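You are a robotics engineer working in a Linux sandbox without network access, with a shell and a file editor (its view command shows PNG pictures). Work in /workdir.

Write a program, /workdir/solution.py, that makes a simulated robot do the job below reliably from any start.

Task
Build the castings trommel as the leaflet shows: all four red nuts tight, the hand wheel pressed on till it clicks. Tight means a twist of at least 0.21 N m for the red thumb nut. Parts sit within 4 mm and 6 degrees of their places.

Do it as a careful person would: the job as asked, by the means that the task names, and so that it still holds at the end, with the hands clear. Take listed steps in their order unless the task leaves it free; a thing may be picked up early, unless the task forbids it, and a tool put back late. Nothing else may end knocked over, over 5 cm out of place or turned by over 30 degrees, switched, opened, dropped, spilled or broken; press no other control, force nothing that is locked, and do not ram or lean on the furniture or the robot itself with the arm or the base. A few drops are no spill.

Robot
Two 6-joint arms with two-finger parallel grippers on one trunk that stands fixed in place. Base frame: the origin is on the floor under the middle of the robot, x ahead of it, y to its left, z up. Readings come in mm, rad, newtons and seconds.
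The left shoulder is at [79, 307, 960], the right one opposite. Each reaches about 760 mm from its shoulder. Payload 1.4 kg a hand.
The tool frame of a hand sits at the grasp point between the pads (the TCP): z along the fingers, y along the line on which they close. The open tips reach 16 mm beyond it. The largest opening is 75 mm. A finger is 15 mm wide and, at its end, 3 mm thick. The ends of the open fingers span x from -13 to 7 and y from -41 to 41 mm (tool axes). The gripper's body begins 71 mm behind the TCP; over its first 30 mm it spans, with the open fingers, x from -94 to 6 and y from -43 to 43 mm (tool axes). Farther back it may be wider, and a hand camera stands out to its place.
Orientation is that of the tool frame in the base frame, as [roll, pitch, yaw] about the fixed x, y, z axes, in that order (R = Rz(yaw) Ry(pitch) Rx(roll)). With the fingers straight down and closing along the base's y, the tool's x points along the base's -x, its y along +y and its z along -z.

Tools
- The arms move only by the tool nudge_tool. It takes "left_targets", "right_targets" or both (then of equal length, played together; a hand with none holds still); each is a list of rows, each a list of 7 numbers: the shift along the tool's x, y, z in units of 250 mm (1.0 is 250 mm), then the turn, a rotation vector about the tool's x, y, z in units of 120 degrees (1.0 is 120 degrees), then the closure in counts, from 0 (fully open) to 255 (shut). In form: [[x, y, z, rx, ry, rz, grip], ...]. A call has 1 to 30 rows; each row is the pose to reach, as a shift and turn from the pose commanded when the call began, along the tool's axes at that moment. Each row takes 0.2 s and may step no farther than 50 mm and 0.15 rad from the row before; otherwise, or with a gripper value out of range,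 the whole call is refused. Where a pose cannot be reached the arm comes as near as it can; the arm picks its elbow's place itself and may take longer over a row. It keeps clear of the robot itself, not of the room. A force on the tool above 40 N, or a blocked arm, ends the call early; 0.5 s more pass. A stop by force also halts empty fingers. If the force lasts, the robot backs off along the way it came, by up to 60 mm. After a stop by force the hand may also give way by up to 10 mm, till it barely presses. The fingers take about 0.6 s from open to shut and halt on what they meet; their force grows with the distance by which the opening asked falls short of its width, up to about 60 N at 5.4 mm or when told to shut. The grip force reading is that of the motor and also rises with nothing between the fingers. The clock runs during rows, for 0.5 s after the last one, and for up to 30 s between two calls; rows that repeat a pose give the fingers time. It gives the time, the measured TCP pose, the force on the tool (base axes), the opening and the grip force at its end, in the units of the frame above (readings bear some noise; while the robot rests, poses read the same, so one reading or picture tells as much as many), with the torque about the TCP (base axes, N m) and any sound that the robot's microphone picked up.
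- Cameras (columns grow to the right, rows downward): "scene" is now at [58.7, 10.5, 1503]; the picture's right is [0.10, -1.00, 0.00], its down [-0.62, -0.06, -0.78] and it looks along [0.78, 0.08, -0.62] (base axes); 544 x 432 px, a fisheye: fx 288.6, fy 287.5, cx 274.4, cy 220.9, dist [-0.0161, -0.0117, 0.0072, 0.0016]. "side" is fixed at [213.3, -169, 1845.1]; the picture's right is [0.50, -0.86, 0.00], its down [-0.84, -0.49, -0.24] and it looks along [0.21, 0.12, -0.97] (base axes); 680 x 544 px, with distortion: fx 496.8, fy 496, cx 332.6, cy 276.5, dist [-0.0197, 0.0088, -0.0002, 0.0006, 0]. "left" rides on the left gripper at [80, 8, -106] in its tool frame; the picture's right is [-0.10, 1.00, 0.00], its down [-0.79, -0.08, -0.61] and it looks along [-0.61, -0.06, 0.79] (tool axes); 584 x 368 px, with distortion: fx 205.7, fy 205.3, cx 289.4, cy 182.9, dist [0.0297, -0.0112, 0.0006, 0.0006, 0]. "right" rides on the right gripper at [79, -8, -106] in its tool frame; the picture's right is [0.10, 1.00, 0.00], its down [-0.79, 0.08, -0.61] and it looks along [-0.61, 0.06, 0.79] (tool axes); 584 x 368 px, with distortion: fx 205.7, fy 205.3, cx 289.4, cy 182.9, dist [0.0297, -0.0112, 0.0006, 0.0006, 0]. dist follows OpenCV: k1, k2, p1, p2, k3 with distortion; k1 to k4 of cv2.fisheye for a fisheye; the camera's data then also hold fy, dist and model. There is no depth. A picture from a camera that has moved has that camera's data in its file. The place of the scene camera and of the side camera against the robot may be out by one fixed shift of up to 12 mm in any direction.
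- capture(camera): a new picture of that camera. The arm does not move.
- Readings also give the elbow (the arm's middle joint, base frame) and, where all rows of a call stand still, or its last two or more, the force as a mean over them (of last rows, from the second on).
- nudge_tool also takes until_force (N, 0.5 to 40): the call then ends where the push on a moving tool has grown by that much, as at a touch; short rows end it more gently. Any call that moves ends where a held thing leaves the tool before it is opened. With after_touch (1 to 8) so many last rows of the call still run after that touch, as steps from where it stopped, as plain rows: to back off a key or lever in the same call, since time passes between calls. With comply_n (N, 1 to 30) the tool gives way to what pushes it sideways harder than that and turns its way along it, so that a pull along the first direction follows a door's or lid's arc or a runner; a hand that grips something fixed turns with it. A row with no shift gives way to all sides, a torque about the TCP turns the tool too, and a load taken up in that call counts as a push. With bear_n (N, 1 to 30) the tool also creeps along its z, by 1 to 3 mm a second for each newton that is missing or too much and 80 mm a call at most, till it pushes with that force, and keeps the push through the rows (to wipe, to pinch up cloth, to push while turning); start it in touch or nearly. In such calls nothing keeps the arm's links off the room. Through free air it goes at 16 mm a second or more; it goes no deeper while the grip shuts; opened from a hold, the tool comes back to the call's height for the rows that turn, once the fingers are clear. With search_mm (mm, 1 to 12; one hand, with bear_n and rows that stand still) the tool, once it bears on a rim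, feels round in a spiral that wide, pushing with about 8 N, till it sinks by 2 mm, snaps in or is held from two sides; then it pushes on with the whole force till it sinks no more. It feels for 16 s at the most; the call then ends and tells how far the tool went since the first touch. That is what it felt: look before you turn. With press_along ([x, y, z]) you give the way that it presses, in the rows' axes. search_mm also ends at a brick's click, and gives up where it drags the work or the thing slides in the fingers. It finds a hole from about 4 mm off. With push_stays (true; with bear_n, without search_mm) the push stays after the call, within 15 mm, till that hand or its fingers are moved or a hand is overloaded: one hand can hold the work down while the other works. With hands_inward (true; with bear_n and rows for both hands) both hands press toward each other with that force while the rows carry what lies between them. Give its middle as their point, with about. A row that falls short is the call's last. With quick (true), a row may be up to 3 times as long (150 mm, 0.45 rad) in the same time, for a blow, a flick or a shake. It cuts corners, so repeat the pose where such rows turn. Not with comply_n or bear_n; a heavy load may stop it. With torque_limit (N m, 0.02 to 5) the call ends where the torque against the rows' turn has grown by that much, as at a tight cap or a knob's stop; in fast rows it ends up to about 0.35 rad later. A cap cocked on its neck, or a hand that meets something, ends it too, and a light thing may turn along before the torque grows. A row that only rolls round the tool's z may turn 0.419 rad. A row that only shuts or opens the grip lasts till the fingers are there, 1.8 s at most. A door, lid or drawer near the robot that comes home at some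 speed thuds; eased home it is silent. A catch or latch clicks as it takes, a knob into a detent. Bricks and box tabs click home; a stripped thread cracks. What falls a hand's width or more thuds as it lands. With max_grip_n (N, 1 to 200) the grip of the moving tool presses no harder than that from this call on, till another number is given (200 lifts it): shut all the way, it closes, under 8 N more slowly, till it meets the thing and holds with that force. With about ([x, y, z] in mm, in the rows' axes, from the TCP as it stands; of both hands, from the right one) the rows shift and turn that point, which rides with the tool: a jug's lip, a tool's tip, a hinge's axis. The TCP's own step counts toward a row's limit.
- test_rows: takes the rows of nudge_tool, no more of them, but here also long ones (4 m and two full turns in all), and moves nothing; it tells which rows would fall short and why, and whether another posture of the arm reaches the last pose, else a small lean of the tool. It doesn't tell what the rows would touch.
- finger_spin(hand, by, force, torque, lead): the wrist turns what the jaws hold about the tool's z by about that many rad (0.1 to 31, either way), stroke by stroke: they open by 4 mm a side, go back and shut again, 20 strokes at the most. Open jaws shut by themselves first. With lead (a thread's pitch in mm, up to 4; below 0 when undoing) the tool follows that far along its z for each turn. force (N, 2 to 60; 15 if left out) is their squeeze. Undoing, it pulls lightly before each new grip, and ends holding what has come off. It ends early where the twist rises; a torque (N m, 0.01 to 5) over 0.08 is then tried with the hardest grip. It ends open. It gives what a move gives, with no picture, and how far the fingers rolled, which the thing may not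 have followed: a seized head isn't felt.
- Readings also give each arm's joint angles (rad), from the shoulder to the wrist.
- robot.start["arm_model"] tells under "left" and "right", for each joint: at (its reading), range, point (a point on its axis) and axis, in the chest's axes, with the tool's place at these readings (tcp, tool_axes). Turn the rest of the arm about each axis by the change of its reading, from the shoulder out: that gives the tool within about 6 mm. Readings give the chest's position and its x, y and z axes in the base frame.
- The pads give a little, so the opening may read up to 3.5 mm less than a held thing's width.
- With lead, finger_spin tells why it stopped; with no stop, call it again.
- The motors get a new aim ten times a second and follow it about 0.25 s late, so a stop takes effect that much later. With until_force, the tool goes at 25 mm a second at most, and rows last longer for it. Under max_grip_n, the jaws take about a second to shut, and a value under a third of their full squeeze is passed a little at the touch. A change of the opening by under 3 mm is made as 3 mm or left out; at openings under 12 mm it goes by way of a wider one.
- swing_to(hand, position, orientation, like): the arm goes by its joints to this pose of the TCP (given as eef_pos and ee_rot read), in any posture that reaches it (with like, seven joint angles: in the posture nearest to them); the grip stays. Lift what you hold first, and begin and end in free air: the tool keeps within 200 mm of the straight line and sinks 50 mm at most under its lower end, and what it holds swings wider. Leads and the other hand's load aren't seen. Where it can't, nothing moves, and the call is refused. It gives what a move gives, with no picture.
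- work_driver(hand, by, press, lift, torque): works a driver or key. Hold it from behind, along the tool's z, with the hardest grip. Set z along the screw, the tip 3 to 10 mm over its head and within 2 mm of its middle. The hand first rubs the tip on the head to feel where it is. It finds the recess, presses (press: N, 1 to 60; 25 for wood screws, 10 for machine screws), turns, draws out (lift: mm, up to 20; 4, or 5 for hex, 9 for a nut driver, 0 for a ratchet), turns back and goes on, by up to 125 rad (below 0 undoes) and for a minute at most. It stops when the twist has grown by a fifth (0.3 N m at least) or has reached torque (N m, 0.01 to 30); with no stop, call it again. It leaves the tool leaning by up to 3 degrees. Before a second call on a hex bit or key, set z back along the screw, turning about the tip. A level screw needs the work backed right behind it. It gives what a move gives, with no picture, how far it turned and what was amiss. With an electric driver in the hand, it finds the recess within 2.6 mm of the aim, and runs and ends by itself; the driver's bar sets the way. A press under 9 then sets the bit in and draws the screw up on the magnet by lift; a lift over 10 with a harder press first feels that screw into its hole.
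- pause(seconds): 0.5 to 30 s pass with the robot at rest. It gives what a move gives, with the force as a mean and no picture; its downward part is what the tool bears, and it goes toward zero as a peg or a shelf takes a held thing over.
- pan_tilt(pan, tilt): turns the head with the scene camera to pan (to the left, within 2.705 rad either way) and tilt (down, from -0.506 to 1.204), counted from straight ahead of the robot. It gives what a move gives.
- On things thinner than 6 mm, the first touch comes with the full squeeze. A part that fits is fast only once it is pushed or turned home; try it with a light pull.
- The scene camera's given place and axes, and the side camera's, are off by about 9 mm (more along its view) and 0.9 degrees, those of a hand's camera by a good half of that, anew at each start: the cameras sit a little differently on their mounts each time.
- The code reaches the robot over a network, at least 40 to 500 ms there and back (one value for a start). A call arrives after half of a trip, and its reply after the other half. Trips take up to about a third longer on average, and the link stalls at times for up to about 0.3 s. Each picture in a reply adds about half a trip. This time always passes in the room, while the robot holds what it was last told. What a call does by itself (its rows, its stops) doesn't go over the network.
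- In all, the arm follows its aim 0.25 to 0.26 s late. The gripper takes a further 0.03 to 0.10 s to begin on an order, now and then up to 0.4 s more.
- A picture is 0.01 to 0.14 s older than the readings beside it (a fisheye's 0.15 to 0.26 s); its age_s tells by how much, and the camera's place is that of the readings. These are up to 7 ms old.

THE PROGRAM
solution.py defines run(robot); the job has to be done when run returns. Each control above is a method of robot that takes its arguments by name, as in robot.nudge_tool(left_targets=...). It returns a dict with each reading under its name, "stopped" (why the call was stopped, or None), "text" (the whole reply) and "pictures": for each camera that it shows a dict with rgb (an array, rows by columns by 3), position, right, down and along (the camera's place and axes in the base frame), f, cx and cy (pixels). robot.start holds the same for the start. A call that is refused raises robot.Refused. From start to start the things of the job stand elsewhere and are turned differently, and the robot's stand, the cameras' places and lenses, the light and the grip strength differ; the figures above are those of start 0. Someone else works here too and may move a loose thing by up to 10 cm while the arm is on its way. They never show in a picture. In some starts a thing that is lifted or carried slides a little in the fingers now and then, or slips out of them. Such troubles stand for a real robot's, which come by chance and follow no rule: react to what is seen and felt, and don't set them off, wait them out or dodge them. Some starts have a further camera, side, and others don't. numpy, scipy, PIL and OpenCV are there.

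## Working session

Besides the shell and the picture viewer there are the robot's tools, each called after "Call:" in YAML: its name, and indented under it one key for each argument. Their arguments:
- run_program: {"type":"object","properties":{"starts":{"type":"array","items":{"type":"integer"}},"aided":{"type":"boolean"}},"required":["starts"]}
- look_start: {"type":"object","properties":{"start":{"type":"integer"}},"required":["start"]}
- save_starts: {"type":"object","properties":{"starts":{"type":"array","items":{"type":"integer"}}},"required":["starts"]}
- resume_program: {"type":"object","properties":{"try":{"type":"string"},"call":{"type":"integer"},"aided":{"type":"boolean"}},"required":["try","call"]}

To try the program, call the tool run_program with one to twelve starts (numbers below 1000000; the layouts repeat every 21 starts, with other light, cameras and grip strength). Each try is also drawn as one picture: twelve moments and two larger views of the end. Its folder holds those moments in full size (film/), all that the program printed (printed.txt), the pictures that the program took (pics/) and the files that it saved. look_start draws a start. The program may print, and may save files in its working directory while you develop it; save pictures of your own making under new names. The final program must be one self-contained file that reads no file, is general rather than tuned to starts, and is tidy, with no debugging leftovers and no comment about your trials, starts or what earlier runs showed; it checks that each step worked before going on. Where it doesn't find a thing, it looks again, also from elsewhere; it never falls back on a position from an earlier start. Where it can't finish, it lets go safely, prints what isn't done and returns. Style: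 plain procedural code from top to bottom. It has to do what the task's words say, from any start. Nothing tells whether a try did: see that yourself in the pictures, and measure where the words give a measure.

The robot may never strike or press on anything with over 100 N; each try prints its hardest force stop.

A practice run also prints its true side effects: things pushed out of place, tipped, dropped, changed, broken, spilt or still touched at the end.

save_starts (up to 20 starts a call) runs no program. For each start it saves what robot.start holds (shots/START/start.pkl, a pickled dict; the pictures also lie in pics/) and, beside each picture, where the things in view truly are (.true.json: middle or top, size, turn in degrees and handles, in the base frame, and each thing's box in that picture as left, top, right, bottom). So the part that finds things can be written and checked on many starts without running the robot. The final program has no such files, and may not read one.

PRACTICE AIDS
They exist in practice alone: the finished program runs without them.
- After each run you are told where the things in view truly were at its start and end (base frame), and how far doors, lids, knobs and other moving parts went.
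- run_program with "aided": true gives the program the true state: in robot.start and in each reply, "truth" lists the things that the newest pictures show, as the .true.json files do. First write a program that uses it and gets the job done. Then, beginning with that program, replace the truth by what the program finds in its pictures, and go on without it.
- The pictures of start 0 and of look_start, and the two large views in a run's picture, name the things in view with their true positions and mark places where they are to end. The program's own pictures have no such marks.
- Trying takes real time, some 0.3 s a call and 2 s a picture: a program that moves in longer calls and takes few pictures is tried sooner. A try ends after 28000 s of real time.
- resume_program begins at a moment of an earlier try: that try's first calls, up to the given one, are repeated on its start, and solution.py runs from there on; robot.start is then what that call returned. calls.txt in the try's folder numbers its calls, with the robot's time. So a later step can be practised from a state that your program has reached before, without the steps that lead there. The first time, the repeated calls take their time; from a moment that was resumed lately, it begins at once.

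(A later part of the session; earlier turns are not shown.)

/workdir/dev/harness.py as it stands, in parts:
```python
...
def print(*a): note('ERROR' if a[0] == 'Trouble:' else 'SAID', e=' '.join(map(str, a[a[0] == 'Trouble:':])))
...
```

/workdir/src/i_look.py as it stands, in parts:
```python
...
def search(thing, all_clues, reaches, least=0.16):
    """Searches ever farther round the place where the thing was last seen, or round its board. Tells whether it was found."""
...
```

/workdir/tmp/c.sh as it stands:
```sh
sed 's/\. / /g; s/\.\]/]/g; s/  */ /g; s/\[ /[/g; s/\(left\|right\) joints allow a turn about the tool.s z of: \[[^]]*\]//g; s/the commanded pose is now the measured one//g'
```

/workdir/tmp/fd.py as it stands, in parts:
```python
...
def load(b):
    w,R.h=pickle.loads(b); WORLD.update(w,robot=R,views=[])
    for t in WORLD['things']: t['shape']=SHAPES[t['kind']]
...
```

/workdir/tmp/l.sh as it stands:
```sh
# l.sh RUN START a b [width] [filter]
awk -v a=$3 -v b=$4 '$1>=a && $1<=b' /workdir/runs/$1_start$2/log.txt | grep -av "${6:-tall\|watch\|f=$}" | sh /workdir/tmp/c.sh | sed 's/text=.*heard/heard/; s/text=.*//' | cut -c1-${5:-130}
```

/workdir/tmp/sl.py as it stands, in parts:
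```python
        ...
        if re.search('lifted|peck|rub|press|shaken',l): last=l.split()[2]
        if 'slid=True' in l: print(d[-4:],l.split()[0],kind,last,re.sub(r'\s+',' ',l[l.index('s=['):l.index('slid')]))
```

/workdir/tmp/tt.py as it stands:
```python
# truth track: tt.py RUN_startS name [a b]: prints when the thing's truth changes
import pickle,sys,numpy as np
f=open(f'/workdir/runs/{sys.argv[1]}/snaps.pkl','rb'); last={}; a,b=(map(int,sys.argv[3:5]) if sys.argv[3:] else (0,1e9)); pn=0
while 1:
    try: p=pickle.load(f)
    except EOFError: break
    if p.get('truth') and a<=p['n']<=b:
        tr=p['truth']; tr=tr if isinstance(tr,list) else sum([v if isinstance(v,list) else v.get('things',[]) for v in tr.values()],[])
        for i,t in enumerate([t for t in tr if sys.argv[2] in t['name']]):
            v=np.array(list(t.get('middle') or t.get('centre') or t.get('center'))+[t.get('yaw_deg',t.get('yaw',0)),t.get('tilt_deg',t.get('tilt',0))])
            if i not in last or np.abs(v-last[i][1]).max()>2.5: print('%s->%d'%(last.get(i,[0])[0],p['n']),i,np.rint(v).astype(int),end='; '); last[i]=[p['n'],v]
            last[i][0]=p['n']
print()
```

Call:
run_program:
  starts: [1092,1095,1096,1099,1100,1102,1103,1105,1107,1110,1111,1112]
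  aided: true

```text
start 1092: the program ran to its end; ended at 1713 s after 715 calls; force stops 0; side effects: none; picture: runs/016_start1092/film.png
truly, at the start (base frame, mm): trommel bed plate middle [530.0, -30.0, 810.0], turned -90.0 degrees; roller stand middle [393.0, 178.0, 775.0], turned -92.0 degrees; white brush post middle [513.0, -230.0, 796.0], turned -92.0 degrees; roller stand middle [392.0, 262.0, 775.0], turned -104.0 degrees; white brush post middle [511.0, -280.0, 796.0], turned -92.0 degrees; yellow roller middle [505.0, 177.0, 769.0], turned -92.0 degrees; yellow roller middle [507.0, 239.0, 769.0], turned -92.0 degrees; yellow roller middle [571.0, 174.0, 769.0], turned -92.0 degrees; yellow roller middle [573.0, 236.0, 769.0], turned -92.0 degrees; black catch pan middle [373.0, -496.0, 764.0], turned -172.0 degrees; orange catch pan middle [403.0, -362.0, 765.0], turned -92.0 degrees; white catch pan middle [490.0, -481.0, 765.0], turned 52.0 degrees; mesh brush middle [650.0, -399.0, 757.0], turned -15.0 degrees; mesh drum middle [598.0, 377.0, 851.0], turned 178.0 degrees; feed hopper middle [439.0, 425.0, 814.0], turned -144.0 degrees; red thumb nut middle [660.0, -213.0, 757.0], turned -105.0 degrees
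truly, at the end (base frame, mm): trommel bed plate middle [413.0, -29.0, 810.0], turned -89.0 degrees; roller stand middle [411.0, 56.0, 780.0], turned -90.0 degrees; white brush post middle [489.0, 17.0, 801.0], turned -1.0 degrees; roller stand middle [414.0, -113.0, 780.0], turned -89.0 degrees; white brush post middle [489.0, -73.0, 801.0], turned 74.0 degrees; yellow roller middle [457.0, -112.0, 799.0], turned -89.0 degrees; yellow roller middle [454.0, 58.0, 799.0], turned -90.0 degrees; yellow roller middle [372.0, -114.0, 799.0], turned -89.0 degrees; yellow roller middle [369.0, 56.0, 799.0], turned -90.0 degrees; black catch pan middle [413.0, 4.0, 770.0], turned -89.0 degrees; orange catch pan middle [415.0, -63.0, 770.0], turned 91.0 degrees; white catch pan middle [415.0, -156.0, 770.0], turned 91.0 degrees; mesh brush middle [480.0, -28.0, 856.0], turned -88.0 degrees; mesh drum middle [413.0, -41.0, 855.0], turned -179.0 degrees; feed hopper middle [411.0, 95.0, 819.0], turned -90.0 degrees; red thumb nut middle [488.0, 17.0, 872.0], turned -140.0 degrees

start 1095: the program ran to its end; ended at 982 s after 421 calls; force stops 0; side effects: roller3 on the floor; picture: runs/016_start1095/film.png
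truly, at the start (base frame, mm): trommel bed plate middle [466.0, 172.0, 810.0], turned -90.0 degrees; roller stand middle [364.0, 369.0, 775.0], turned -89.0 degrees; white brush post middle [460.0, -27.0, 796.0], turned -90.0 degrees; roller stand middle [363.0, 431.0, 775.0], turned -89.0 degrees; white brush post middle [460.0, -77.0, 796.0], turned -90.0 degrees; yellow roller middle [475.0, 374.0, 769.0], turned -89.0 degrees; yellow roller middle [474.0, 436.0, 769.0], turned -89.0 degrees; yellow roller middle [541.0, 376.0, 769.0], turned -89.0 degrees; yellow roller middle [540.0, 438.0, 769.0], turned -89.0 degrees; black catch pan middle [321.0, -269.0, 765.0], turned -65.0 degrees; orange catch pan middle [355.0, -163.0, 765.0], turned -90.0 degrees; white catch pan middle [517.0, -260.0, 765.0], turned 119.0 degrees; mesh brush middle [620.0, -247.0, 757.0], turned -86.0 degrees; mesh drum middle [605.0, 545.0, 851.0], turned -61.0 degrees; feed hopper middle [382.0, 621.0, 814.0], turned 96.0 degrees; red thumb nut middle [309.0, -14.0, 757.0], turned 30.0 degrees
truly, at the end (base frame, mm): trommel bed plate middle [381.0, 170.0, 810.0], turned -90.0 degrees; roller stand middle [382.0, 255.0, 780.0], turned -90.0 degrees; white brush post middle [460.0, -27.0, 796.0], turned -90.0 degrees; roller stand middle [382.0, 85.0, 780.0], turned -90.0 degrees; white brush post middle [460.0, -77.0, 796.0], turned -90.0 degrees; yellow roller middle [425.0, 86.0, 799.0], turned -90.0 degrees; yellow roller middle [424.0, 254.0, 799.0], turned -90.0 degrees; yellow roller middle [341.0, 86.0, 799.0], turned -90.0 degrees; yellow roller middle [-68.0, 258.0, 18.0], turned -91.0 degrees; black catch pan middle [321.0, -269.0, 765.0], turned -65.0 degrees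; orange catch pan middle [355.0, -163.0, 765.0], turned -90.0 degrees; white catch pan middle [517.0, -260.0, 765.0], turned 119.0 degrees; mesh brush middle [620.0, -247.0, 757.0], turned -86.0 degrees; mesh drum middle [605.0, 544.0, 851.0], turned -61.0 degrees; feed hopper middle [382.0, 621.0, 814.0], turned 96.0 degrees; red thumb nut middle [381.0, 255.0, 774.0], turned 49.0 degrees

start 1096: the program ran to its end; ended at 2020 s after 746 calls; force stops 0; side effects: none; picture: runs/016_start1096/film.png
truly, at the start (base frame, mm): trommel bed plate middle [530.0, 70.0, 810.0], turned -90.0 degrees; roller stand middle [410.0, 267.0, 775.0], turned -90.0 degrees; white brush post middle [510.0, -127.0, 796.0], turned -90.0 degrees; roller stand middle [327.0, 460.0, 773.0], turned 161.0 degrees; white brush post middle [510.0, -177.0, 796.0], turned -90.0 degrees; yellow roller middle [521.0, 270.0, 769.0], turned -90.0 degrees; yellow roller middle [521.0, 332.0, 769.0], turned -90.0 degrees; yellow roller middle [587.0, 270.0, 769.0], turned -90.0 degrees; yellow roller middle [587.0, 332.0, 769.0], turned -90.0 degrees; black catch pan middle [449.0, -375.0, 765.0], turned 161.0 degrees; orange catch pan middle [392.0, -259.0, 765.0], turned 86.0 degrees; white catch pan middle [594.0, -356.0, 765.0], turned -114.0 degrees; mesh brush middle [654.0, -225.0, 757.0], turned -90.0 degrees; mesh drum middle [703.0, 443.0, 849.0], turned -125.0 degrees; feed hopper middle [388.0, 338.0, 814.0], turned -103.0 degrees; red thumb nut middle [372.0, -127.0, 757.0], turned -90.0 degrees
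truly, at the end (base frame, mm): trommel bed plate middle [419.0, 70.0, 810.0], turned -90.0 degrees; roller stand middle [420.0, 155.0, 780.0], turned -90.0 degrees; white brush post middle [495.0, 116.0, 801.0], turned -31.0 degrees; roller stand middle [420.0, -15.0, 780.0], turned 90.0 degrees; white brush post middle [495.0, 24.0, 801.0], turned 15.0 degrees; yellow roller middle [463.0, -15.0, 799.0], turned -90.0 degrees; yellow roller middle [463.0, 155.0, 799.0], turned -90.0 degrees; yellow roller middle [377.0, -15.0, 799.0], turned -90.0 degrees; yellow roller middle [378.0, 155.0, 799.0], turned -90.0 degrees; black catch pan middle [421.0, 103.0, 770.0], turned -90.0 degrees; orange catch pan middle [419.0, 34.0, 770.0], turned 90.0 degrees; white catch pan middle [421.0, -56.0, 770.0], turned -90.0 degrees; mesh brush middle [486.0, 70.0, 856.0], turned -90.0 degrees; mesh drum middle [420.0, 58.0, 855.0], turned 180.0 degrees; feed hopper middle [419.0, 194.0, 819.0], turned -89.0 degrees; red thumb nut middle [420.0, 155.0, 774.0], turned -66.0 degrees

start 1099: the program ran to its end; ended at 2179 s after 773 calls; force stops 0; side effects: none; picture: runs/016_start1099/film.png
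truly, at the start (base frame, mm): trommel bed plate middle [502.0, 28.0, 810.0], turned 8.0 degrees; roller stand middle [399.0, 216.0, 775.0], turned -89.0 degrees; white brush post middle [505.0, -172.0, 796.0], turned -93.0 degrees; roller stand middle [346.0, 361.0, 775.0], turned 177.0 degrees; white brush post middle [503.0, -222.0, 796.0], turned -93.0 degrees; yellow roller middle [510.0, 221.0, 769.0], turned -89.0 degrees; yellow roller middle [509.0, 283.0, 769.0], turned -89.0 degrees; yellow roller middle [576.0, 222.0, 769.0], turned -89.0 degrees; yellow roller middle [575.0, 284.0, 769.0], turned -89.0 degrees; black catch pan middle [390.0, -393.0, 765.0], turned -93.0 degrees; orange catch pan middle [394.0, -303.0, 765.0], turned -93.0 degrees; white catch pan middle [530.0, -408.0, 765.0], turned -93.0 degrees; mesh brush middle [663.0, -271.0, 757.0], turned 178.0 degrees; mesh drum middle [539.0, 387.0, 851.0], turned 110.0 degrees; feed hopper middle [412.0, 332.0, 814.0], turned 97.0 degrees; red thumb nut middle [444.0, -148.0, 757.0], turned -28.0 degrees
truly, at the end (base frame, mm): trommel bed plate middle [415.0, 22.0, 810.0], turned -90.0 degrees; roller stand middle [414.0, 107.0, 780.0], turned -89.0 degrees; white brush post middle [490.0, 67.0, 801.0], turned 18.0 degrees; roller stand middle [417.0, -62.0, 780.0], turned 90.0 degrees; white brush post middle [491.0, -23.0, 801.0], turned -27.0 degrees; yellow roller middle [460.0, -61.0, 799.0], turned -90.0 degrees; yellow roller middle [456.0, 108.0, 799.0], turned 91.0 degrees; yellow roller middle [374.0, -62.0, 799.0], turned -90.0 degrees; yellow roller middle [371.0, 108.0, 799.0], turned -89.0 degrees; black catch pan middle [415.0, 58.0, 770.0], turned 91.0 degrees;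 orange catch pan middle [416.0, -11.0, 770.0], turned 91.0 degrees; white catch pan middle [417.0, -104.0, 770.0], turned -89.0 degrees; mesh brush middle [482.0, 22.0, 856.0], turned -88.0 degrees; mesh drum middle [415.0, 11.0, 855.0], turned 1.0 degrees; feed hopper middle [415.0, 146.0, 819.0], turned -89.0 degrees; red thumb nut middle [492.0, -23.0, 872.0], turned 106.0 degrees

start 1100: the program ran to its end; ended at 1974 s after 767 calls; force stops 1, the hardest at 40 N; side effects: none; picture: runs/016_start1100/film.png
truly, at the start (base frame, mm): trommel bed plate middle [501.0, 107.0, 810.0], turned 10.0 degrees; roller stand middle [424.0, 275.0, 775.0], turned -72.0 degrees; white brush post middle [510.0, -128.0, 796.0], turned -89.0 degrees; roller stand middle [353.0, 396.0, 775.0], turned -166.0 degrees; white brush post middle [511.0, -178.0, 796.0], turned -89.0 degrees; yellow roller middle [521.0, 270.0, 769.0], turned -90.0 degrees; yellow roller middle [521.0, 332.0, 769.0], turned -90.0 degrees; yellow roller middle [587.0, 270.0, 769.0], turned -90.0 degrees; yellow roller middle [587.0, 332.0, 769.0], turned -90.0 degrees; black catch pan middle [351.0, -381.0, 765.0], turned -165.0 degrees; orange catch pan middle [407.0, -265.0, 765.0], turned -89.0 degrees; white catch pan middle [499.0, -392.0, 765.0], turned -134.0 degrees; mesh brush middle [655.0, -224.0, 757.0], turned -89.0 degrees; mesh drum middle [623.0, 469.0, 851.0], turned 5.0 degrees; feed hopper middle [419.0, 509.0, 814.0], turned -114.0 degrees; red thumb nut middle [391.0, -96.0, 752.0], turned 126.0 degrees
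truly, at the end (base frame, mm): trommel bed plate middle [406.0, 71.0, 810.0], turned -93.0 degrees; roller stand middle [410.0, 156.0, 780.0], turned 87.0 degrees; white brush post middle [484.0, 112.0, 801.0], turned -47.0 degrees; roller stand middle [401.0, -13.0, 780.0], turned -93.0 degrees; white brush post middle [481.0, 22.0, 801.0], turned 12.0 degrees; yellow roller middle [444.0, -16.0, 799.0], turned -93.0 degrees; yellow roller middle [453.0, 153.0, 799.0], turned -93.0 degrees; yellow roller middle [358.0, -11.0, 799.0], turned -93.0 degrees; yellow roller middle [367.0, 158.0, 799.0], turned -93.0 degrees; black catch pan middle [409.0, 105.0, 770.0], turned -94.0 degrees; orange catch pan middle [405.0, 37.0, 770.0], turned 86.0 degrees; white catch pan middle [402.0, -55.0, 770.0], turned -93.0 degrees; mesh brush middle [474.0, 68.0, 856.0], turned -93.0 degrees; mesh drum middle [405.0, 59.0, 855.0], turned 177.0 degrees; feed hopper middle [412.0, 196.0, 819.0], turned -93.0 degrees; red thumb nut middle [480.0, 23.0, 872.0], turned -136.0 degrees

start 1102: the program ran to its end; ended at 2004 s after 808 calls; force stops 0; side effects: none; picture: runs/016_start1102/film.png
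truly, at the start (base frame, mm): trommel bed plate middle [504.0, 24.0, 810.0], turned -170.0 degrees; roller stand middle [405.0, 249.0, 775.0], turned 20.0 degrees; white brush post middle [508.0, -147.0, 796.0], turned -90.0 degrees; roller stand middle [410.0, 492.0, 755.0], turned 88.0 degrees; white brush post middle [508.0, -197.0, 796.0], turned -90.0 degrees; yellow roller middle [515.0, 185.0, 769.0], turned -90.0 degrees; yellow roller middle [516.0, 247.0, 769.0], turned -90.0 degrees; yellow roller middle [581.0, 185.0, 769.0], turned -90.0 degrees; yellow roller middle [582.0, 247.0, 769.0], turned -90.0 degrees; black catch pan middle [402.0, -390.0, 765.0], turned -106.0 degrees; orange catch pan middle [403.0, -283.0, 765.0], turned -90.0 degrees; white catch pan middle [647.0, -417.0, 764.0], turned -30.0 degrees; mesh brush middle [652.0, -245.0, 757.0], turned -90.0 degrees; mesh drum middle [562.0, 392.0, 851.0], turned -1.0 degrees; feed hopper middle [692.0, 309.0, 805.0], turned 30.0 degrees; red thumb nut middle [340.0, -148.0, 757.0], turned 3.0 degrees
truly, at the end (base frame, mm): trommel bed plate middle [418.0, 21.0, 810.0], turned -92.0 degrees; roller stand middle [420.0, 106.0, 780.0], turned 88.0 degrees; white brush post middle [496.0, 63.0, 801.0], turned -32.0 degrees; roller stand middle [416.0, -64.0, 780.0], turned 88.0 degrees; white brush post middle [493.0, -27.0, 801.0], turned -3.0 degrees; yellow roller middle [458.0, -64.0, 799.0], turned -92.0 degrees; yellow roller middle [462.0, 106.0, 799.0], turned -92.0 degrees; yellow roller middle [373.0, -62.0, 799.0], turned -92.0 degrees; yellow roller middle [377.0, 108.0, 799.0], turned -92.0 degrees; black catch pan middle [419.0, 54.0, 770.0], turned -93.0 degrees;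 orange catch pan middle [418.0, -15.0, 770.0], turned 87.0 degrees; white catch pan middle [415.0, -105.0, 770.0], turned 87.0 degrees; mesh brush middle [485.0, 19.0, 856.0], turned -91.0 degrees; mesh drum middle [417.0, 9.0, 855.0], turned -1.0 degrees; feed hopper middle [422.0, 145.0, 819.0], turned -93.0 degrees; red thumb nut middle [492.0, -27.0, 872.0], turned -79.0 degrees

start 1103: the program ran to its end; ended at 1546 s after 668 calls; force stops 0; side effects: none; picture: runs/016_start1103/film.png
truly, at the start (base frame, mm): trommel bed plate middle [454.0, 18.0, 810.0], turned -89.0 degrees; roller stand middle [310.0, 217.0, 775.0], turned -90.0 degrees; white brush post middle [410.0, -177.0, 796.0], turned -90.0 degrees; roller stand middle [270.0, 285.0, 775.0], turned 96.0 degrees; white brush post middle [410.0, -227.0, 796.0], turned -90.0 degrees; yellow roller middle [421.0, 220.0, 769.0], turned -90.0 degrees; yellow roller middle [421.0, 282.0, 769.0], turned -90.0 degrees; yellow roller middle [487.0, 220.0, 769.0], turned -90.0 degrees; yellow roller middle [487.0, 282.0, 769.0], turned -90.0 degrees; black catch pan middle [315.0, -414.0, 765.0], turned 75.0 degrees; orange catch pan middle [305.0, -313.0, 765.0], turned -90.0 degrees; white catch pan middle [461.0, -433.0, 765.0], turned 53.0 degrees; mesh brush middle [571.0, -405.0, 757.0], turned 91.0 degrees; mesh drum middle [507.0, 499.0, 849.0], turned -78.0 degrees; feed hopper middle [252.0, 426.0, 814.0], turned -65.0 degrees; red thumb nut middle [272.0, -177.0, 757.0], turned -90.0 degrees
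truly, at the end (base frame, mm): trommel bed plate middle [397.0, 18.0, 810.0], turned -91.0 degrees; roller stand middle [399.0, 102.0, 780.0], turned -91.0 degrees; white brush post middle [473.0, 61.0, 801.0], turned -46.0 degrees; roller stand middle [395.0, -68.0, 780.0], turned -91.0 degrees; white brush post middle [472.0, -29.0, 801.0], turned -1.0 degrees; yellow roller middle [438.0, -69.0, 799.0], turned -91.0 degrees; yellow roller middle [442.0, 100.0, 799.0], turned -91.0 degrees; yellow roller middle [353.0, -68.0, 799.0], turned -91.0 degrees; yellow roller middle [357.0, 102.0, 799.0], turned -91.0 degrees; black catch pan middle [396.0, 50.0, 770.0], turned -91.0 degrees; orange catch pan middle [397.0, -17.0, 770.0], turned -90.0 degrees; white catch pan middle [397.0, -109.0, 770.0], turned 90.0 degrees; mesh brush middle [464.0, 17.0, 856.0], turned -89.0 degrees; mesh drum middle [397.0, 4.0, 855.0], turned 179.0 degrees; feed hopper middle [399.0, 142.0, 819.0], turned -91.0 degrees; red thumb nut middle [398.0, 103.0, 774.0], turned -55.0 degrees

start 1105: the program ran to its end; ended at 1895 s after 792 calls; force stops 0; side effects: none; picture: runs/016_start1105/film.png
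truly, at the start (base frame, mm): trommel bed plate middle [448.0, 118.0, 810.0], turned -9.0 degrees; roller stand middle [338.0, 277.0, 773.0], turned -107.0 degrees; white brush post middle [465.0, -63.0, 796.0], turned -93.0 degrees; roller stand middle [356.0, 377.0, 775.0], turned -88.0 degrees; white brush post middle [462.0, -113.0, 796.0], turned -93.0 degrees; yellow roller middle [469.0, 321.0, 769.0], turned -88.0 degrees; yellow roller middle [467.0, 383.0, 769.0], turned -88.0 degrees; yellow roller middle [535.0, 323.0, 769.0], turned -88.0 degrees; yellow roller middle [533.0, 385.0, 769.0], turned -88.0 degrees; black catch pan middle [333.0, -316.0, 765.0], turned 36.0 degrees; orange catch pan middle [353.0, -194.0, 765.0], turned -93.0 degrees; white catch pan middle [456.0, -333.0, 764.0], turned -9.0 degrees; mesh brush middle [603.0, -277.0, 757.0], turned -103.0 degrees; mesh drum middle [511.0, 515.0, 851.0], turned -73.0 degrees; feed hopper middle [313.0, 507.0, 814.0], turned -61.0 degrees; red thumb nut middle [339.0, -70.0, 757.0], turned 70.0 degrees
truly, at the end (base frame, mm): trommel bed plate middle [431.0, 126.0, 810.0], turned -89.0 degrees; roller stand middle [433.0, 41.0, 780.0], turned -89.0 degrees; white brush post middle [506.0, 173.0, 801.0], turned -44.0 degrees; roller stand middle [430.0, 211.0, 780.0], turned -89.0 degrees; white brush post middle [507.0, 82.0, 801.0], turned 1.0 degrees; yellow roller middle [476.0, 41.0, 799.0], turned -89.0 degrees; yellow roller middle [473.0, 210.0, 799.0], turned -89.0 degrees; yellow roller middle [390.0, 40.0, 799.0], turned -89.0 degrees; yellow roller middle [387.0, 209.0, 799.0], turned -89.0 degrees; black catch pan middle [430.0, 161.0, 770.0], turned 92.0 degrees;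 orange catch pan middle [431.0, 94.0, 770.0], turned -89.0 degrees; white catch pan middle [431.0, 0.0, 770.0], turned -89.0 degrees; mesh brush middle [498.0, 128.0, 856.0], turned -90.0 degrees; mesh drum middle [432.0, 114.0, 855.0], turned -179.0 degrees; feed hopper middle [429.0, 250.0, 819.0], turned -90.0 degrees; red thumb nut middle [429.0, 211.0, 774.0], turned 123.0 degrees

start 1107: the program ran to its end; ended at 1556 s after 699 calls; force stops 0; side effects: none; picture: runs/016_start1107/film.png
truly, at the start (base frame, mm): trommel bed plate middle [505.0, -72.0, 810.0], turned -170.0 degrees; roller stand middle [372.0, 133.0, 774.0], turned 8.0 degrees; white brush post middle [510.0, -227.0, 796.0], turned -90.0 degrees; roller stand middle [409.0, 244.0, 775.0], turned -100.0 degrees; white brush post middle [510.0, -277.0, 796.0], turned -90.0 degrees; yellow roller middle [514.0, 180.0, 769.0], turned -87.0 degrees; yellow roller middle [511.0, 242.0, 769.0], turned -87.0 degrees; yellow roller middle [580.0, 184.0, 769.0], turned -87.0 degrees; yellow roller middle [577.0, 246.0, 769.0], turned -87.0 degrees; black catch pan middle [398.0, -498.0, 763.0], turned -98.0 degrees; orange catch pan middle [405.0, -363.0, 765.0], turned -90.0 degrees; white catch pan middle [540.0, -484.0, 765.0], turned -14.0 degrees; mesh brush middle [654.0, -325.0, 757.0], turned -90.0 degrees; mesh drum middle [541.0, 357.0, 851.0], turned -168.0 degrees; feed hopper middle [331.0, 361.0, 814.0], turned 164.0 degrees; red thumb nut middle [589.0, -269.0, 757.0], turned 15.0 degrees
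truly, at the end (base frame, mm): trommel bed plate middle [406.0, -25.0, 810.0], turned -91.0 degrees; roller stand middle [405.0, -110.0, 780.0], turned 88.0 degrees; white brush post middle [481.0, -72.0, 801.0], turned -77.0 degrees; roller stand middle [409.0, 60.0, 780.0], turned -91.0 degrees; white brush post middle [484.0, 18.0, 801.0], turned -15.0 degrees; yellow roller middle [447.0, -112.0, 799.0], turned -91.0 degrees; yellow roller middle [451.0, 59.0, 799.0], turned -92.0 degrees; yellow roller middle [362.0, -108.0, 799.0], turned -92.0 degrees; yellow roller middle [367.0, 61.0, 799.0], turned -91.0 degrees; black catch pan middle [408.0, 8.0, 770.0], turned 88.0 degrees; orange catch pan middle [406.0, -60.0, 770.0], turned 87.0 degrees; white catch pan middle [404.0, -152.0, 770.0], turned 88.0 degrees; mesh brush middle [473.0, -26.0, 856.0], turned -90.0 degrees; mesh drum middle [541.0, 358.0, 851.0], turned -168.0 degrees; feed hopper middle [331.0, 362.0, 814.0], turned 163.0 degrees; red thumb nut middle [483.0, 18.0, 872.0], turned 15.0 degrees

start 1110: the program ran to its end; ended at 1959 s after 855 calls; force stops 0; side effects: none; picture: runs/016_start1110/film.png
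truly, at the start (base frame, mm): trommel bed plate middle [514.0, 128.0, 810.0], turned 154.0 degrees; roller stand middle [397.0, 572.0, 775.0], turned -83.0 degrees; white brush post middle [512.0, -64.0, 796.0], turned -90.0 degrees; roller stand middle [395.0, 366.0, 775.0], turned 50.0 degrees; white brush post middle [512.0, -114.0, 796.0], turned -90.0 degrees; yellow roller middle [521.0, 320.0, 769.0], turned -90.0 degrees; yellow roller middle [521.0, 382.0, 769.0], turned -90.0 degrees; yellow roller middle [587.0, 320.0, 769.0], turned -90.0 degrees; yellow roller middle [587.0, 382.0, 769.0], turned -90.0 degrees; black catch pan middle [408.0, -290.0, 765.0], turned -90.0 degrees; orange catch pan middle [408.0, -200.0, 765.0], turned -90.0 degrees; white catch pan middle [575.0, -309.0, 765.0], turned 109.0 degrees; mesh brush middle [656.0, -161.0, 757.0], turned -90.0 degrees; mesh drum middle [627.0, 598.0, 849.0], turned 153.0 degrees; feed hopper middle [746.0, 492.0, 764.0], turned -74.0 degrees; red thumb nut middle [509.0, -236.0, 757.0], turned -136.0 degrees
truly, at the end (base frame, mm): trommel bed plate middle [420.0, 122.0, 810.0], turned -89.0 degrees; roller stand middle [423.0, 38.0, 780.0], turned -89.0 degrees; white brush post middle [495.0, 170.0, 801.0], turned -44.0 degrees; roller stand middle [418.0, 207.0, 780.0], turned 92.0 degrees; white brush post middle [496.0, 79.0, 801.0], turned 1.0 degrees; yellow roller middle [465.0, 38.0, 799.0], turned -89.0 degrees; yellow roller middle [461.0, 208.0, 799.0], turned -88.0 degrees; yellow roller middle [380.0, 36.0, 799.0], turned -89.0 degrees; yellow roller middle [376.0, 205.0, 799.0], turned -88.0 degrees; black catch pan middle [419.0, 157.0, 770.0], turned -87.0 degrees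; orange catch pan middle [421.0, 89.0, 770.0], turned -88.0 degrees; white catch pan middle [422.0, -4.0, 770.0], turned 93.0 degrees; mesh brush middle [488.0, 123.0, 856.0], turned -89.0 degrees; mesh drum middle [421.0, 110.0, 855.0], turned 1.0 degrees; feed hopper middle [416.0, 245.0, 819.0], turned -89.0 degrees; red thumb nut middle [497.0, 79.0, 872.0], turned 170.0 degrees

start 1111: the program ran to its end; ended at 1665 s after 706 calls; force stops 1, the hardest at 40 N; side effects: none; picture: runs/016_start1111/film.png
truly, at the start (base frame, mm): trommel bed plate middle [385.0, 149.0, 810.0], turned 177.0 degrees; roller stand middle [299.0, 303.0, 775.0], turned -90.0 degrees; white brush post middle [397.0, -62.0, 796.0], turned -87.0 degrees; roller stand middle [263.0, 407.0, 775.0], turned 63.0 degrees; white brush post middle [400.0, -112.0, 796.0], turned -87.0 degrees; yellow roller middle [410.0, 305.0, 769.0], turned -90.0 degrees; yellow roller middle [411.0, 367.0, 769.0], turned -90.0 degrees; yellow roller middle [476.0, 305.0, 769.0], turned -90.0 degrees; yellow roller middle [477.0, 367.0, 769.0], turned -90.0 degrees; black catch pan middle [304.0, -293.0, 765.0], turned -87.0 degrees; orange catch pan middle [299.0, -203.0, 765.0], turned -87.0 degrees; white catch pan middle [468.0, -330.0, 763.0], turned -95.0 degrees; mesh brush middle [546.0, -152.0, 757.0], turned -87.0 degrees; mesh drum middle [550.0, 500.0, 851.0], turned -173.0 degrees; feed hopper middle [385.0, 473.0, 814.0], turned -96.0 degrees; red thumb nut middle [245.0, -112.0, 757.0], turned 58.0 degrees
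truly, at the end (base frame, mm): trommel bed plate middle [416.0, 117.0, 810.0], turned -91.0 degrees; roller stand middle [419.0, 202.0, 780.0], turned -91.0 degrees; white brush post middle [493.0, 161.0, 801.0], turned 0.0 degrees; roller stand middle [415.0, 33.0, 780.0], turned 89.0 degrees; white brush post middle [492.0, 71.0, 801.0], turned 0.0 degrees; yellow roller middle [373.0, 33.0, 799.0], turned -91.0 degrees; yellow roller middle [377.0, 203.0, 799.0], turned -91.0 degrees; yellow roller middle [458.0, 31.0, 799.0], turned -91.0 degrees; yellow roller middle [461.0, 201.0, 799.0], turned -91.0 degrees; black catch pan middle [418.0, 151.0, 770.0], turned -92.0 degrees; orange catch pan middle [414.0, 81.0, 770.0], turned -91.0 degrees; white catch pan middle [415.0, -9.0, 770.0], turned -92.0 degrees; mesh brush middle [483.0, 115.0, 856.0], turned -90.0 degrees; mesh drum middle [417.0, 105.0, 855.0], turned -1.0 degrees; feed hopper middle [419.0, 241.0, 819.0], turned -91.0 degrees; red thumb nut middle [492.0, 71.0, 872.0], turned 76.0 degrees

start 1112: the program ran to its end; ended at 1702 s after 714 calls; force stops 0; side effects: none; picture: runs/016_start1112/film.png
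truly, at the start (base frame, mm): trommel bed plate middle [581.0, 68.0, 810.0], turned -88.0 degrees; roller stand middle [466.0, 440.0, 775.0], turned -175.0 degrees; white brush post middle [510.0, -127.0, 796.0], turned -90.0 degrees; roller stand middle [373.0, 315.0, 775.0], turned -149.0 degrees; white brush post middle [510.0, -177.0, 796.0], turned -90.0 degrees; yellow roller middle [515.0, 283.0, 769.0], turned -92.0 degrees; yellow roller middle [518.0, 345.0, 769.0], turned -92.0 degrees; yellow roller middle [581.0, 280.0, 769.0], turned -92.0 degrees; yellow roller middle [584.0, 342.0, 769.0], turned -92.0 degrees; black catch pan middle [405.0, -353.0, 765.0], turned -90.0 degrees; orange catch pan middle [405.0, -263.0, 765.0], turned -90.0 degrees; white catch pan middle [587.0, -377.0, 765.0], turned -19.0 degrees; mesh brush middle [673.0, -237.0, 757.0], turned 157.0 degrees; mesh drum middle [593.0, 528.0, 851.0], turned 127.0 degrees; feed hopper middle [359.0, 461.0, 814.0], turned -116.0 degrees; red thumb nut middle [423.0, -162.0, 757.0], turned -78.0 degrees
truly, at the end (base frame, mm): trommel bed plate middle [419.0, 75.0, 810.0], turned -90.0 degrees; roller stand middle [420.0, -10.0, 780.0], turned 90.0 degrees; white brush post middle [495.0, 119.0, 801.0], turned -45.0 degrees; roller stand middle [419.0, 160.0, 780.0], turned -90.0 degrees; white brush post middle [495.0, 29.0, 801.0], turned 15.0 degrees; yellow roller middle [463.0, -9.0, 799.0], turned -90.0 degrees; yellow roller middle [462.0, 161.0, 799.0], turned -90.0 degrees; yellow roller middle [377.0, -9.0, 799.0], turned -90.0 degrees; yellow roller middle [376.0, 161.0, 799.0], turned -90.0 degrees; black catch pan middle [420.0, 110.0, 770.0], turned 90.0 degrees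; orange catch pan middle [421.0, 41.0, 770.0], turned 90.0 degrees; white catch pan middle [420.0, -52.0, 770.0], turned 89.0 degrees; mesh brush middle [486.0, 74.0, 856.0], turned -90.0 degrees; mesh drum middle [419.0, 63.0, 855.0], turned 0.0 degrees; feed hopper middle [420.0, 199.0, 819.0], turned -90.0 degrees; red thumb nut middle [420.0, 160.0, 774.0], turned -71.0 degrees
```

```bash
cd /workdir; grep -a "ERROR\|CRASH\|== .* False\|SAID\|snap\|thud\|crack\|limit at" runs/016_start*/log.txt | sed 's/runs.016_start//; s/.log.txt//; s/stopped=None text=.*heard/heard/; s/(the readings.*//' | tr -s ' ' | cut -c1-150
```

```text
1092: 699 1689 !! nudge_tool heard: snap
1092: 715 1713 SAID e=The trommel is built.
1095: 338 799 !! nudge_tool heard: thud
1095: 339 801 !! nudge_tool heard: thud
1095: 350 832 ERROR e=the roller does not sit in its place
1095: 375 884 ERROR e=no hand can take the roller
1095: 385 906 ERROR e=the roller is not where it was
1095: 410 955 ERROR e=no hand can take the roller
1095: 420 978 ERROR e=the roller is not where it was
1095: 420 978 == roller False real=1606 cpu=121
1095: 421 982 SAID e=Not done: roller, black_pan, orange_pan, white_pan, post, post, brush, nut, nut, drum, hopper, wheel
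1096: 651 1775 ERROR e=the drum slipped out of the fingers
1096: 735 1994 !! nudge_tool heard: snap
1096: 746 2019 SAID e=The trommel is built.
1099: 479 1373 ERROR e=the white_pan does not go in
1099: 757 2145 !! nudge_tool heard: snap | stops so far: 2
1099: 773 2179 SAID e=The trommel is built.
1100: 76 208 !! nudge_tool stopped=stopped in row 2 (left hand): the force on the tool passed its limit at 40 N 
1100: 753 1943 !! nudge_tool heard: snap | stops so far: 6, the hardest at 40 N
1100: 767 1974 SAID e=The trommel is built.
1102: 262 668 ERROR e=the nut is not where it was
1102: 673 1692 ERROR e=the arm was stopped at a nut
1102: 688 1728 ERROR e=the fingers have lost their hold on a nut
1102: 790 1975 !! nudge_tool heard: snap | stops so far: 5
1102: 808 2004 SAID e=The trommel is built.
1103: 657 1525 !! nudge_tool heard: snap
1103: 668 1546 SAID e=The trommel is built.
1105: 774 1867 !! nudge_tool heard: snap | stops so far: 4
1105: 792 1895 SAID e=The trommel is built.
1107: 177 401 ERROR e=the nut is not where it was
1107: 567 1288 ERROR e=the brush does not sit in its place
1107: 648 1479 ERROR e=no hand can take the nut
1107: 660 1497 ERROR e=no hand can take the nut
1107: 671 1512 ERROR e=no hand can take the nut
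1107: 683 1529 ERROR e=no hand can take the nut
1107: 694 1546 ERROR e=no hand can take the nut
1107: 694 1546 == nut False real=2732 cpu=142
1107: 699 1556 SAID e=Not done: nut, drum, hopper, wheel
1110: 452 1047 ERROR e=the black_pan does not go in
1110: 472 1081 ERROR e=the black_pan is not where it was
1110: 835 1929 !! nudge_tool heard: snap | stops so far: 3
1110: 855 1959 SAID e=The trommel is built.
1111: 115 270 !! nudge_tool stopped=stopped in row 12 (left hand): the force on the tool passed its limit at 40 N 
1111: 690 1639 !! nudge_tool heard: snap | stops so far: 5, the hardest at 40 N
1111: 706 1665 SAID e=The trommel is built.
1112: 553 1321 ERROR e=no clear way for the left arm
1112: 700 1678 !! nudge_tool heard: snap
1112: 714 1702 SAID e=The trommel is built.
```

```bash
cd /workdir && export OMP_NUM_THREADS=1; sh tmp/l.sh 016 1095 318 342 140 'tall\|f=$\|route'; python3 tmp/tt.py 016_start1095 roller 320 345 | tr ';' '\n' | tail -8; python3 tmp/tt.py 016_start1095 bed 0 345 | tr ';' '\n' | tail -8
```

```text
 318 756 down off=[-2.4 -8.7 12.4]
 319 761 shaken off=[-0.4 -1.7 3.3]
 320 765 shaken off=[0.2 -1.8 1.6]
 323 769 misfit roller found=True shift=[0.1 -0.3 2.4] turn=0.86
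 323 769 .pic c=left f=bed:0.62(0.9) rolle:0.63(1.9)
 323 769 == roller True real=1307 cpu=80
 324 769 plan roller hand=left cost=0.21 k=8 spot=False
 326 773 .pic c=left f=left_:0.62(1.9) rolle:0.60(2.1)
 327 776 hang by=[5.4 1.3 2.5] turn=0.25
 328 778 at grasp miss=[-0.4 -1.6 -1.9]
 329 779 shut width=16.80 due=18
 330 781 lifted short=-2.14
 332 784 watch s=[54.4 43.3 46 41.3] moved=[-0.8 0.1 0.1 -1.5 -0.5 -0.5] slid=False
 332 784 .pic c=left f=bed:0.62(0.3) rolle:0.53(1.4)
 333 787 hang by=[-5.9 0.3 -3.6] turn=0.61
 334 787 watch s=[56.5 46.8 51.8 45.8] moved=[-0.2 -0.2 0.4 -0.3 -0.3 0.1] slid=False
 334 787 hover off=[-0.5 -6.1 2.5] attempt=0
 334 787 .pic c=left f=bed:0.61(0.3)
 335 791 peck off=[-0.5 -8 -6 ]
 336 793 down off=[-2.6 -13 10.9]
 337 797 shaken off=[-1.3 -15 -2.9]
 338 799 !! nudge_tool stopped=None heard: thud
 339 801 !! nudge_tool stopped=None heard: thud
 340 801 .pic c=left f=bed:0.63(0.2) rolle:0.26(5.3)
 342 805 .pic c=left f=bed:0.64(0.7) rolle:0.13(6.8)
 0->323 3 [424 254 799 -90  15]
 0->323 4 [341  86 799 -90  15]
 0->323 5 [540 438 769 -89  15]
 326->332 5 [339 256 847 -89  16]
 332->334 5 [335 255 826 -90  15]
 334->340 5 [-67 258  18 -91 176]
 340->342 5 [-68 258  18 -91 172]
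 
0->5 0 [466 172 810 -90   0]
 32->46 0 [381 170 810 -90   0]
 
```

```bash
cd /workdir && export OMP_NUM_THREADS=1; sh tmp/l.sh 016 1107 644 661 140 'tall\|f=$\|route'; python3 - <<'E'
import pickle,numpy as np,glob
np.set_printoptions(precision=2,suppress=True)
for n in (648,694):
    W=pickle.load(open('/workdir/runs/016_start1107/cp_%d.pkl'%n,'rb'))
    for t in W['things']:
        if t['kind'] in('nut','right_board','table') and (not t['on'] or t['kind']!='nut'): print(n,t['kind'],t['T'][:3,3],t['T'][:3,2],t['T'][:3,0],[('%.2f/%.2f'%(f,r),z) for f,r,z in sorted(t.get('red',[]),key=lambda x:-x[0]*x[1]**3)[:3]])
E
```

```text
 647 1479 nut height first h=1.36 seen=True
 647 1479 nut height h=1.36
 647 1479 .pic c=left f=bed:0.67(1.4) nut:0.65(1.4)
 647 1479 == nut True real=2626 cpu=130
 648 1479 ERROR e=no hand can take the nut
 654 1489 .pic c=scene f=bed:0.50(1.1) left_:0.44(7.6) right:0.47(5.6)
 656 1489 .pic c=scene f=bed:0.49(0.8)
 658 1493 .pic c=right f=right:0.65(1.3) bed:0.39(1.1)
 660 1497 ERROR e=no hand can take the nut
 660 1497 .pic c=right f=right:0.68(2.3) bed:0.41(2.7)Traceback (most recent call last):
  File "<stdin>", line 4, in <module>
FileNotFoundError: [Errno 2] No such file or directory: '/workdir/runs/016_start1107/cp_648.pkl'
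```

```bash
cd /workdir && cat > tmp/rs.py <<'E'
import re,glob,sys
K=sys.argv[1]
for d in sum([sorted(glob.glob('/workdir/runs/%s*'%r)) for r in sys.argv[2:]],[]):
    on=False;out=[]
    for l in open(d+'/log.txt',errors='ignore'):
        m=re.search(r'(\d+) +\d+ plan (\w+) hand=(\w)\w+ cost=\S+ k=(\d+)',l)
        if m:
            on=K in m[2]
            if on: out.append(m[3]+m[4])
        m=on and re.search(r'(hover|peck|rub|down|shaken) off=\[(.*)\]',l)
        if m: v=[float(x) for x in m[2].split()]; out[-1]+=' %s%.0f,%.0f'%(m[1][0],v[1],v[2])
    print(d[-4:],' | '.join(out))
E
python3 tmp/rs.py roller 016
```

```text
1092 l9 h-5,2 p-5,-14 d-1,1 | l8 h-5,1 p-3,-11 d-1,2 s-2,1 | l7 h-0,6 p-6,-12 d-2,2 s-3,1 | l7 h-1,5 p-4,-6 d-2,2 s-2,2
1095 l7 h-1,5 p-4,-9 d-0,1 | l7 h-1,6 p-2,-6 d0,1 | l7 h-1,7 p-8,-8 d-9,12 s-2,3 s-2,2 | l8 h-6,2 p-8,-6 d-13,11 s-15,-3 | l7 | l7
1096 l7 h2,7 p-6,-13 d1,1 | l8 h-6,0 p-4,-8 d-1,1 | l1 h0,9 p-3,-11 d0,1 | l7 h-6,2 p-7,-7 d-8,13 s-1,1
1099 l7 h1,2 p-4,-13 d1,1 | l7 h3,1 p-2,-11 d0,1 | l16 h0,2 p-3,-10 d-0,2 s-2,1 | l5 h2,2 p-4,-9 d-3,1
1100 l7 h-1,7 p-3,-9 d-2,1 | l7 h-7,3 p-4,-9 d-3,1 | l7 h-0,8 p-7,-9 d-8,12 s-2,1 | l7 h-7,3 p-7,-7 d-9,12 s-3,1
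1102 l8 h-7,4 p-4,-12 d-1,1 | l7 h-6,3 p-1,-1 r-3,-8 d-1,1 | l7 h0,6 p-6,-11 d-3,2 | l7 h-6,1 p-1,0 r-6,-8 d-8,12 s-3,1
1103 l7 h1,6 p0,-0 r-1,-1 h2,6 p-4,-13 d0,0 | l7 h-0,6 p-4,-11 d-2,1 | l7 h1,6 p-5,-10 d-5,12 s-0,1 | l7 h0,7 p-4,-7 d-5,12 s-1,2
1105 l7 h0,4 p-6,-11 d-0,1 | l7 h-0,2 p-1,-1 r-0,-1 h1,6 p-4,-8 d-4,11 s0,-0 | l7 h-0,5 p-6,-9 d-7,12 s-1,1 | l7 h1,4 p-8,-8 d-9,12 s-2,1
1107 l9 h-6,4 p-6,-14 d-1,0 | l8 h-6,6 p-6,-13 d-1,0 | l7 h-3,8 p-5,-10 d-6,12 s0,1 | l7 h-1,10 p-3,-7 d-1,1
1110 l7 h0,3 p-5,-11 d0,1 | l8 h-3,-4 p-4,-8 d-0,1 | l7 h-0,4 p-7,-11 d-7,12 s-1,1 | l8 h-6,-3 p-8,-9 h0,5 p-8,-7 d-8,12 s-0,0
1111 l7 h1,4 p-5,-10 d-5,12 s0,1 | l7 h-0,4 p-2,-7 d-2,1 | l7 h1,4 p-8,-10 d-8,13 s-6,12 s-0,2 | l7 h-0,6 p-3,-7 d-6,12 s-1,1
1112 l7 h0,5 p-5,-11 d1,1 | l7 h-4,1 p-5,-10 d-0,1 | l7 h-1,5 p-8,-9 d-8,11 s-1,0 | l7 h-1,5 p-6,-7 d-8,12 s-3,1
```

```bash
cd /workdir && export OMP_NUM_THREADS=1; cat > tmp/en.py <<'E'
# en.py RUN_startS a b : one line per attempt
import re,sys
s=''
for l in open('/workdir/runs/%s/log.txt'%sys.argv[1],errors='ignore'):
    if not l[:4].strip().isdigit() or not int(sys.argv[2])<=int(l[:4])<=int(sys.argv[3]): continue
    m=re.search(r'(hover|peck|rub|down|shaken|sunk) off=\[(.*)\]',l)
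    if m: s+=('\n'+l[:4] if m[1]=='hover' else '')+' %s(%s)'%(m[1][0],','.join('%.0f'%float(x) for x in m[2].split()))
    m=re.search(r'\.pic c=(\w)\w+ f=(.+)',l)
    if m: s+=' [%s %s]'%(m[1],re.sub(r'(\w)\w*:0\.',r'\1',m[2]))
    if 'slid=True' in l: s+=' SLID'+re.sub(r'\s+',' ',l[l.index('moved=')+6:l.index('slid')])
    if re.search('plan|ERROR|misfit|shut',l): s+='\n'+re.sub(r'\s+',' ',l)
print(s)
E
python3 tmp/en.py 016_start1099 420 500 | cut -c1-170; python3 tmp/tt.py 016_start1099 'white catch' 425 505;  python3 tmp/en.py 016_start1110 395 495 | cut -c1-170; python3 tmp/tt.py 016_start1110 'black catch' 400 505
```

```text
 421 h(3,-1,7) [r b62(1.9)] p(-1,-0,-4) d(0,1,-0)
 426 1189 misfit orange_pan found=True shift=[-2.2 0.7 -1.2] turn=0.83  [r b68(1.4) o60(2.7)]
 427 1189 plan white_pan hand=right cost=0.30 k=35 spot=False  [r r66(1.8) w61(2.1)]
 432 1205 shut width=1.90 due=1.80  [r b50(1.2) w54(2.9)]
 437 h(1,-8,5) [r b47(1.1)] p(-0,1,-0) r(-2,2,-1)
 441 h(0,-2,5) [r b49(1.6)] p(-1,1,-0) r(0,1,-0)
 445 h(0,-1,5) [r b48(1.2)] p(0,-1,-1) r(-0,1,-1)
 449 h(-0,0,8) [r b51(1.3)] p(-0,6,4) r(1,-0,0)
 453 h(1,-1,5) [r b49(1.0)] p(-3,1,4) r(0,-0,0)
 457 h(-0,0,5) [r b47(1.6)] p(0,1,-0) r(-0,1,0)
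 461 h(-1,-1,6) [r b48(0.9)] p(-2,6,4) r(1,1,-0)
 465 h(1,0,5) [r b50(1.2)] p(-2,-3,-0) r(0,1,-0)
 469 h(-1,-0,6) [r b48(0.8)] p(1,5,4) r(-1,-1,-0)
 473 h(0,-1,4) [r b48(1.3)] p(-3,5,3) r(1,-2,0)
 477 h(1,0,5) [r b46(1.1)] p(1,-2,-1) r(-0,1,-1)
 479 1373 ERROR e=the white_pan does not go in  [r r80(1.8) w54(1.2)] [r r83(1.7) w70(4.1)] [s b53(1.9) l52(0.5) r58(1.0)]
 491 1397 plan white_pan hand=right cost=0.30 k=34 spot=False  [r r82(1.4) w73(0.8)]
 496 1410 shut width=1.90 due=1.80  [r b50(0.7) w56(1.2)]
0->426 0 [ 523 -429  765  -91    0]; 429->435 0 [ 412 -105  801  -89    1]; 435->437 0 [ 408 -106  778  -89    3]; 437->441 0 [ 416 -105  778  -90    3]; 477->484 0 [ 425 -368  794 -134    3]; 484->488 0 [ 427 -370  765 -134    0]; 493->499 0 [ 421 -106  801  -89    1]; 499->501 0 [ 416 -106  781  -89    2]; 
 s(-3,-0,0)
 398 886 misfit roller found=True shift=[-1.4 -0.9 1.7] turn=0.42  [l b64(1.1) r67(3.0)]
 399 886 plan black_pan hand=right cost=0.34 k=96 spot=False  [r r63(3.0) b51(1.4)]
 405 900 shut width=2.00 due=1.80  [r b61(0.3) b56(0.9)]
 410 h(4,-9,8) [r b61(1.4)] p(-3,1,-1) r(-2,3,-2)
 414 h(0,-0,4) [r b63(1.0)] p(-1,-1,-1) r(-0,5,-2)
 418 h(-0,-0,5) [r b64(0.3)] p(-2,-2,-0) r(0,5,-0)
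 422 h(-1,-0,6) [r b60(0.4)] p(-2,3,-2) r(-2,7,-1)
 426 h(-0,0,6) [r b64(0.3)] p(-4,-2,-1) r(-3,2,-1)
 430 h(-2,-3,4) [r b61(0.4)] p(1,0,-0) r(3,1,-1)
 434 h(-1,1,7) [r b57(0.4)] p(-2,4,-1) r(-1,6,-2)
 438 h(-2,-1,5) [r b59(0.2)] p(-2,-1,-2) r(-0,3,-1)
 442 h(-0,-1,4) [r b59(0.4)] p(3,2,-1) r(3,1,-1)
 446 h(0,0,6) [r b61(0.4)] p(-4,2,-1) r(0,6,0)
 450 h(-1,-1,7) [r b58(0.3)] p(-2,-2,-2) r(-1,6,-2)
 452 1047 ERROR e=the black_pan does not go in  [r r70(2.9) b62(0.5)] [r r66(2.3) b33(11.0)] [s b45(1.8)] [r r58(5.7)] [r r72(1.2)] [s b45(1.5) l53(3.3) r61(3.2)]
 470 1078 plan black_pan hand=right cost=0.34 k=96 spot=False 
 472 1081 ERROR e=the black_pan is not where it was  [r r65(2.2) b06(6.7)] [s b46(1.3) l55(4.8) r61(2.7)] [s b45(0.9)] [r r60(6.2)]
 483 1095 plan black_pan hand=right cost=0.34 k=96 spot=False  [r r69(1.0)] [r r59(0.7) b54(2.9)]
 488 1104 shut width=2.00 due=1.80  [r b61(1.3) b53(1.2)]
 493 h(2,-16,6) [r b61(1.2)] p(-1,-1,-6) d(-0,0,-0)
0->402 0 [ 414 -304  765  -90    0]; 402->408 0 [411 153 806 -87   1]; 408->410 0 [411 151 782 -86   1]; 410->414 0 [419 155 779 -86   1]; 426->430 0 [416 157 779 -86   1]; 430->434 0 [421 157 782 -86   1]; 434->438 0 [418 158 780 -86   1]; 450->457 0 [ 450 -412  783  157    1]; 457->461 0 [ 468 -412  756  158    0]; 470->472 0 [ 393 -476  756  159    0]; 485->491 0 [404 153 797 -88   1]; 491->493 0 [404 153 780 -87   1]; 493->498 0 [419 156 770 -87   0]; 
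```

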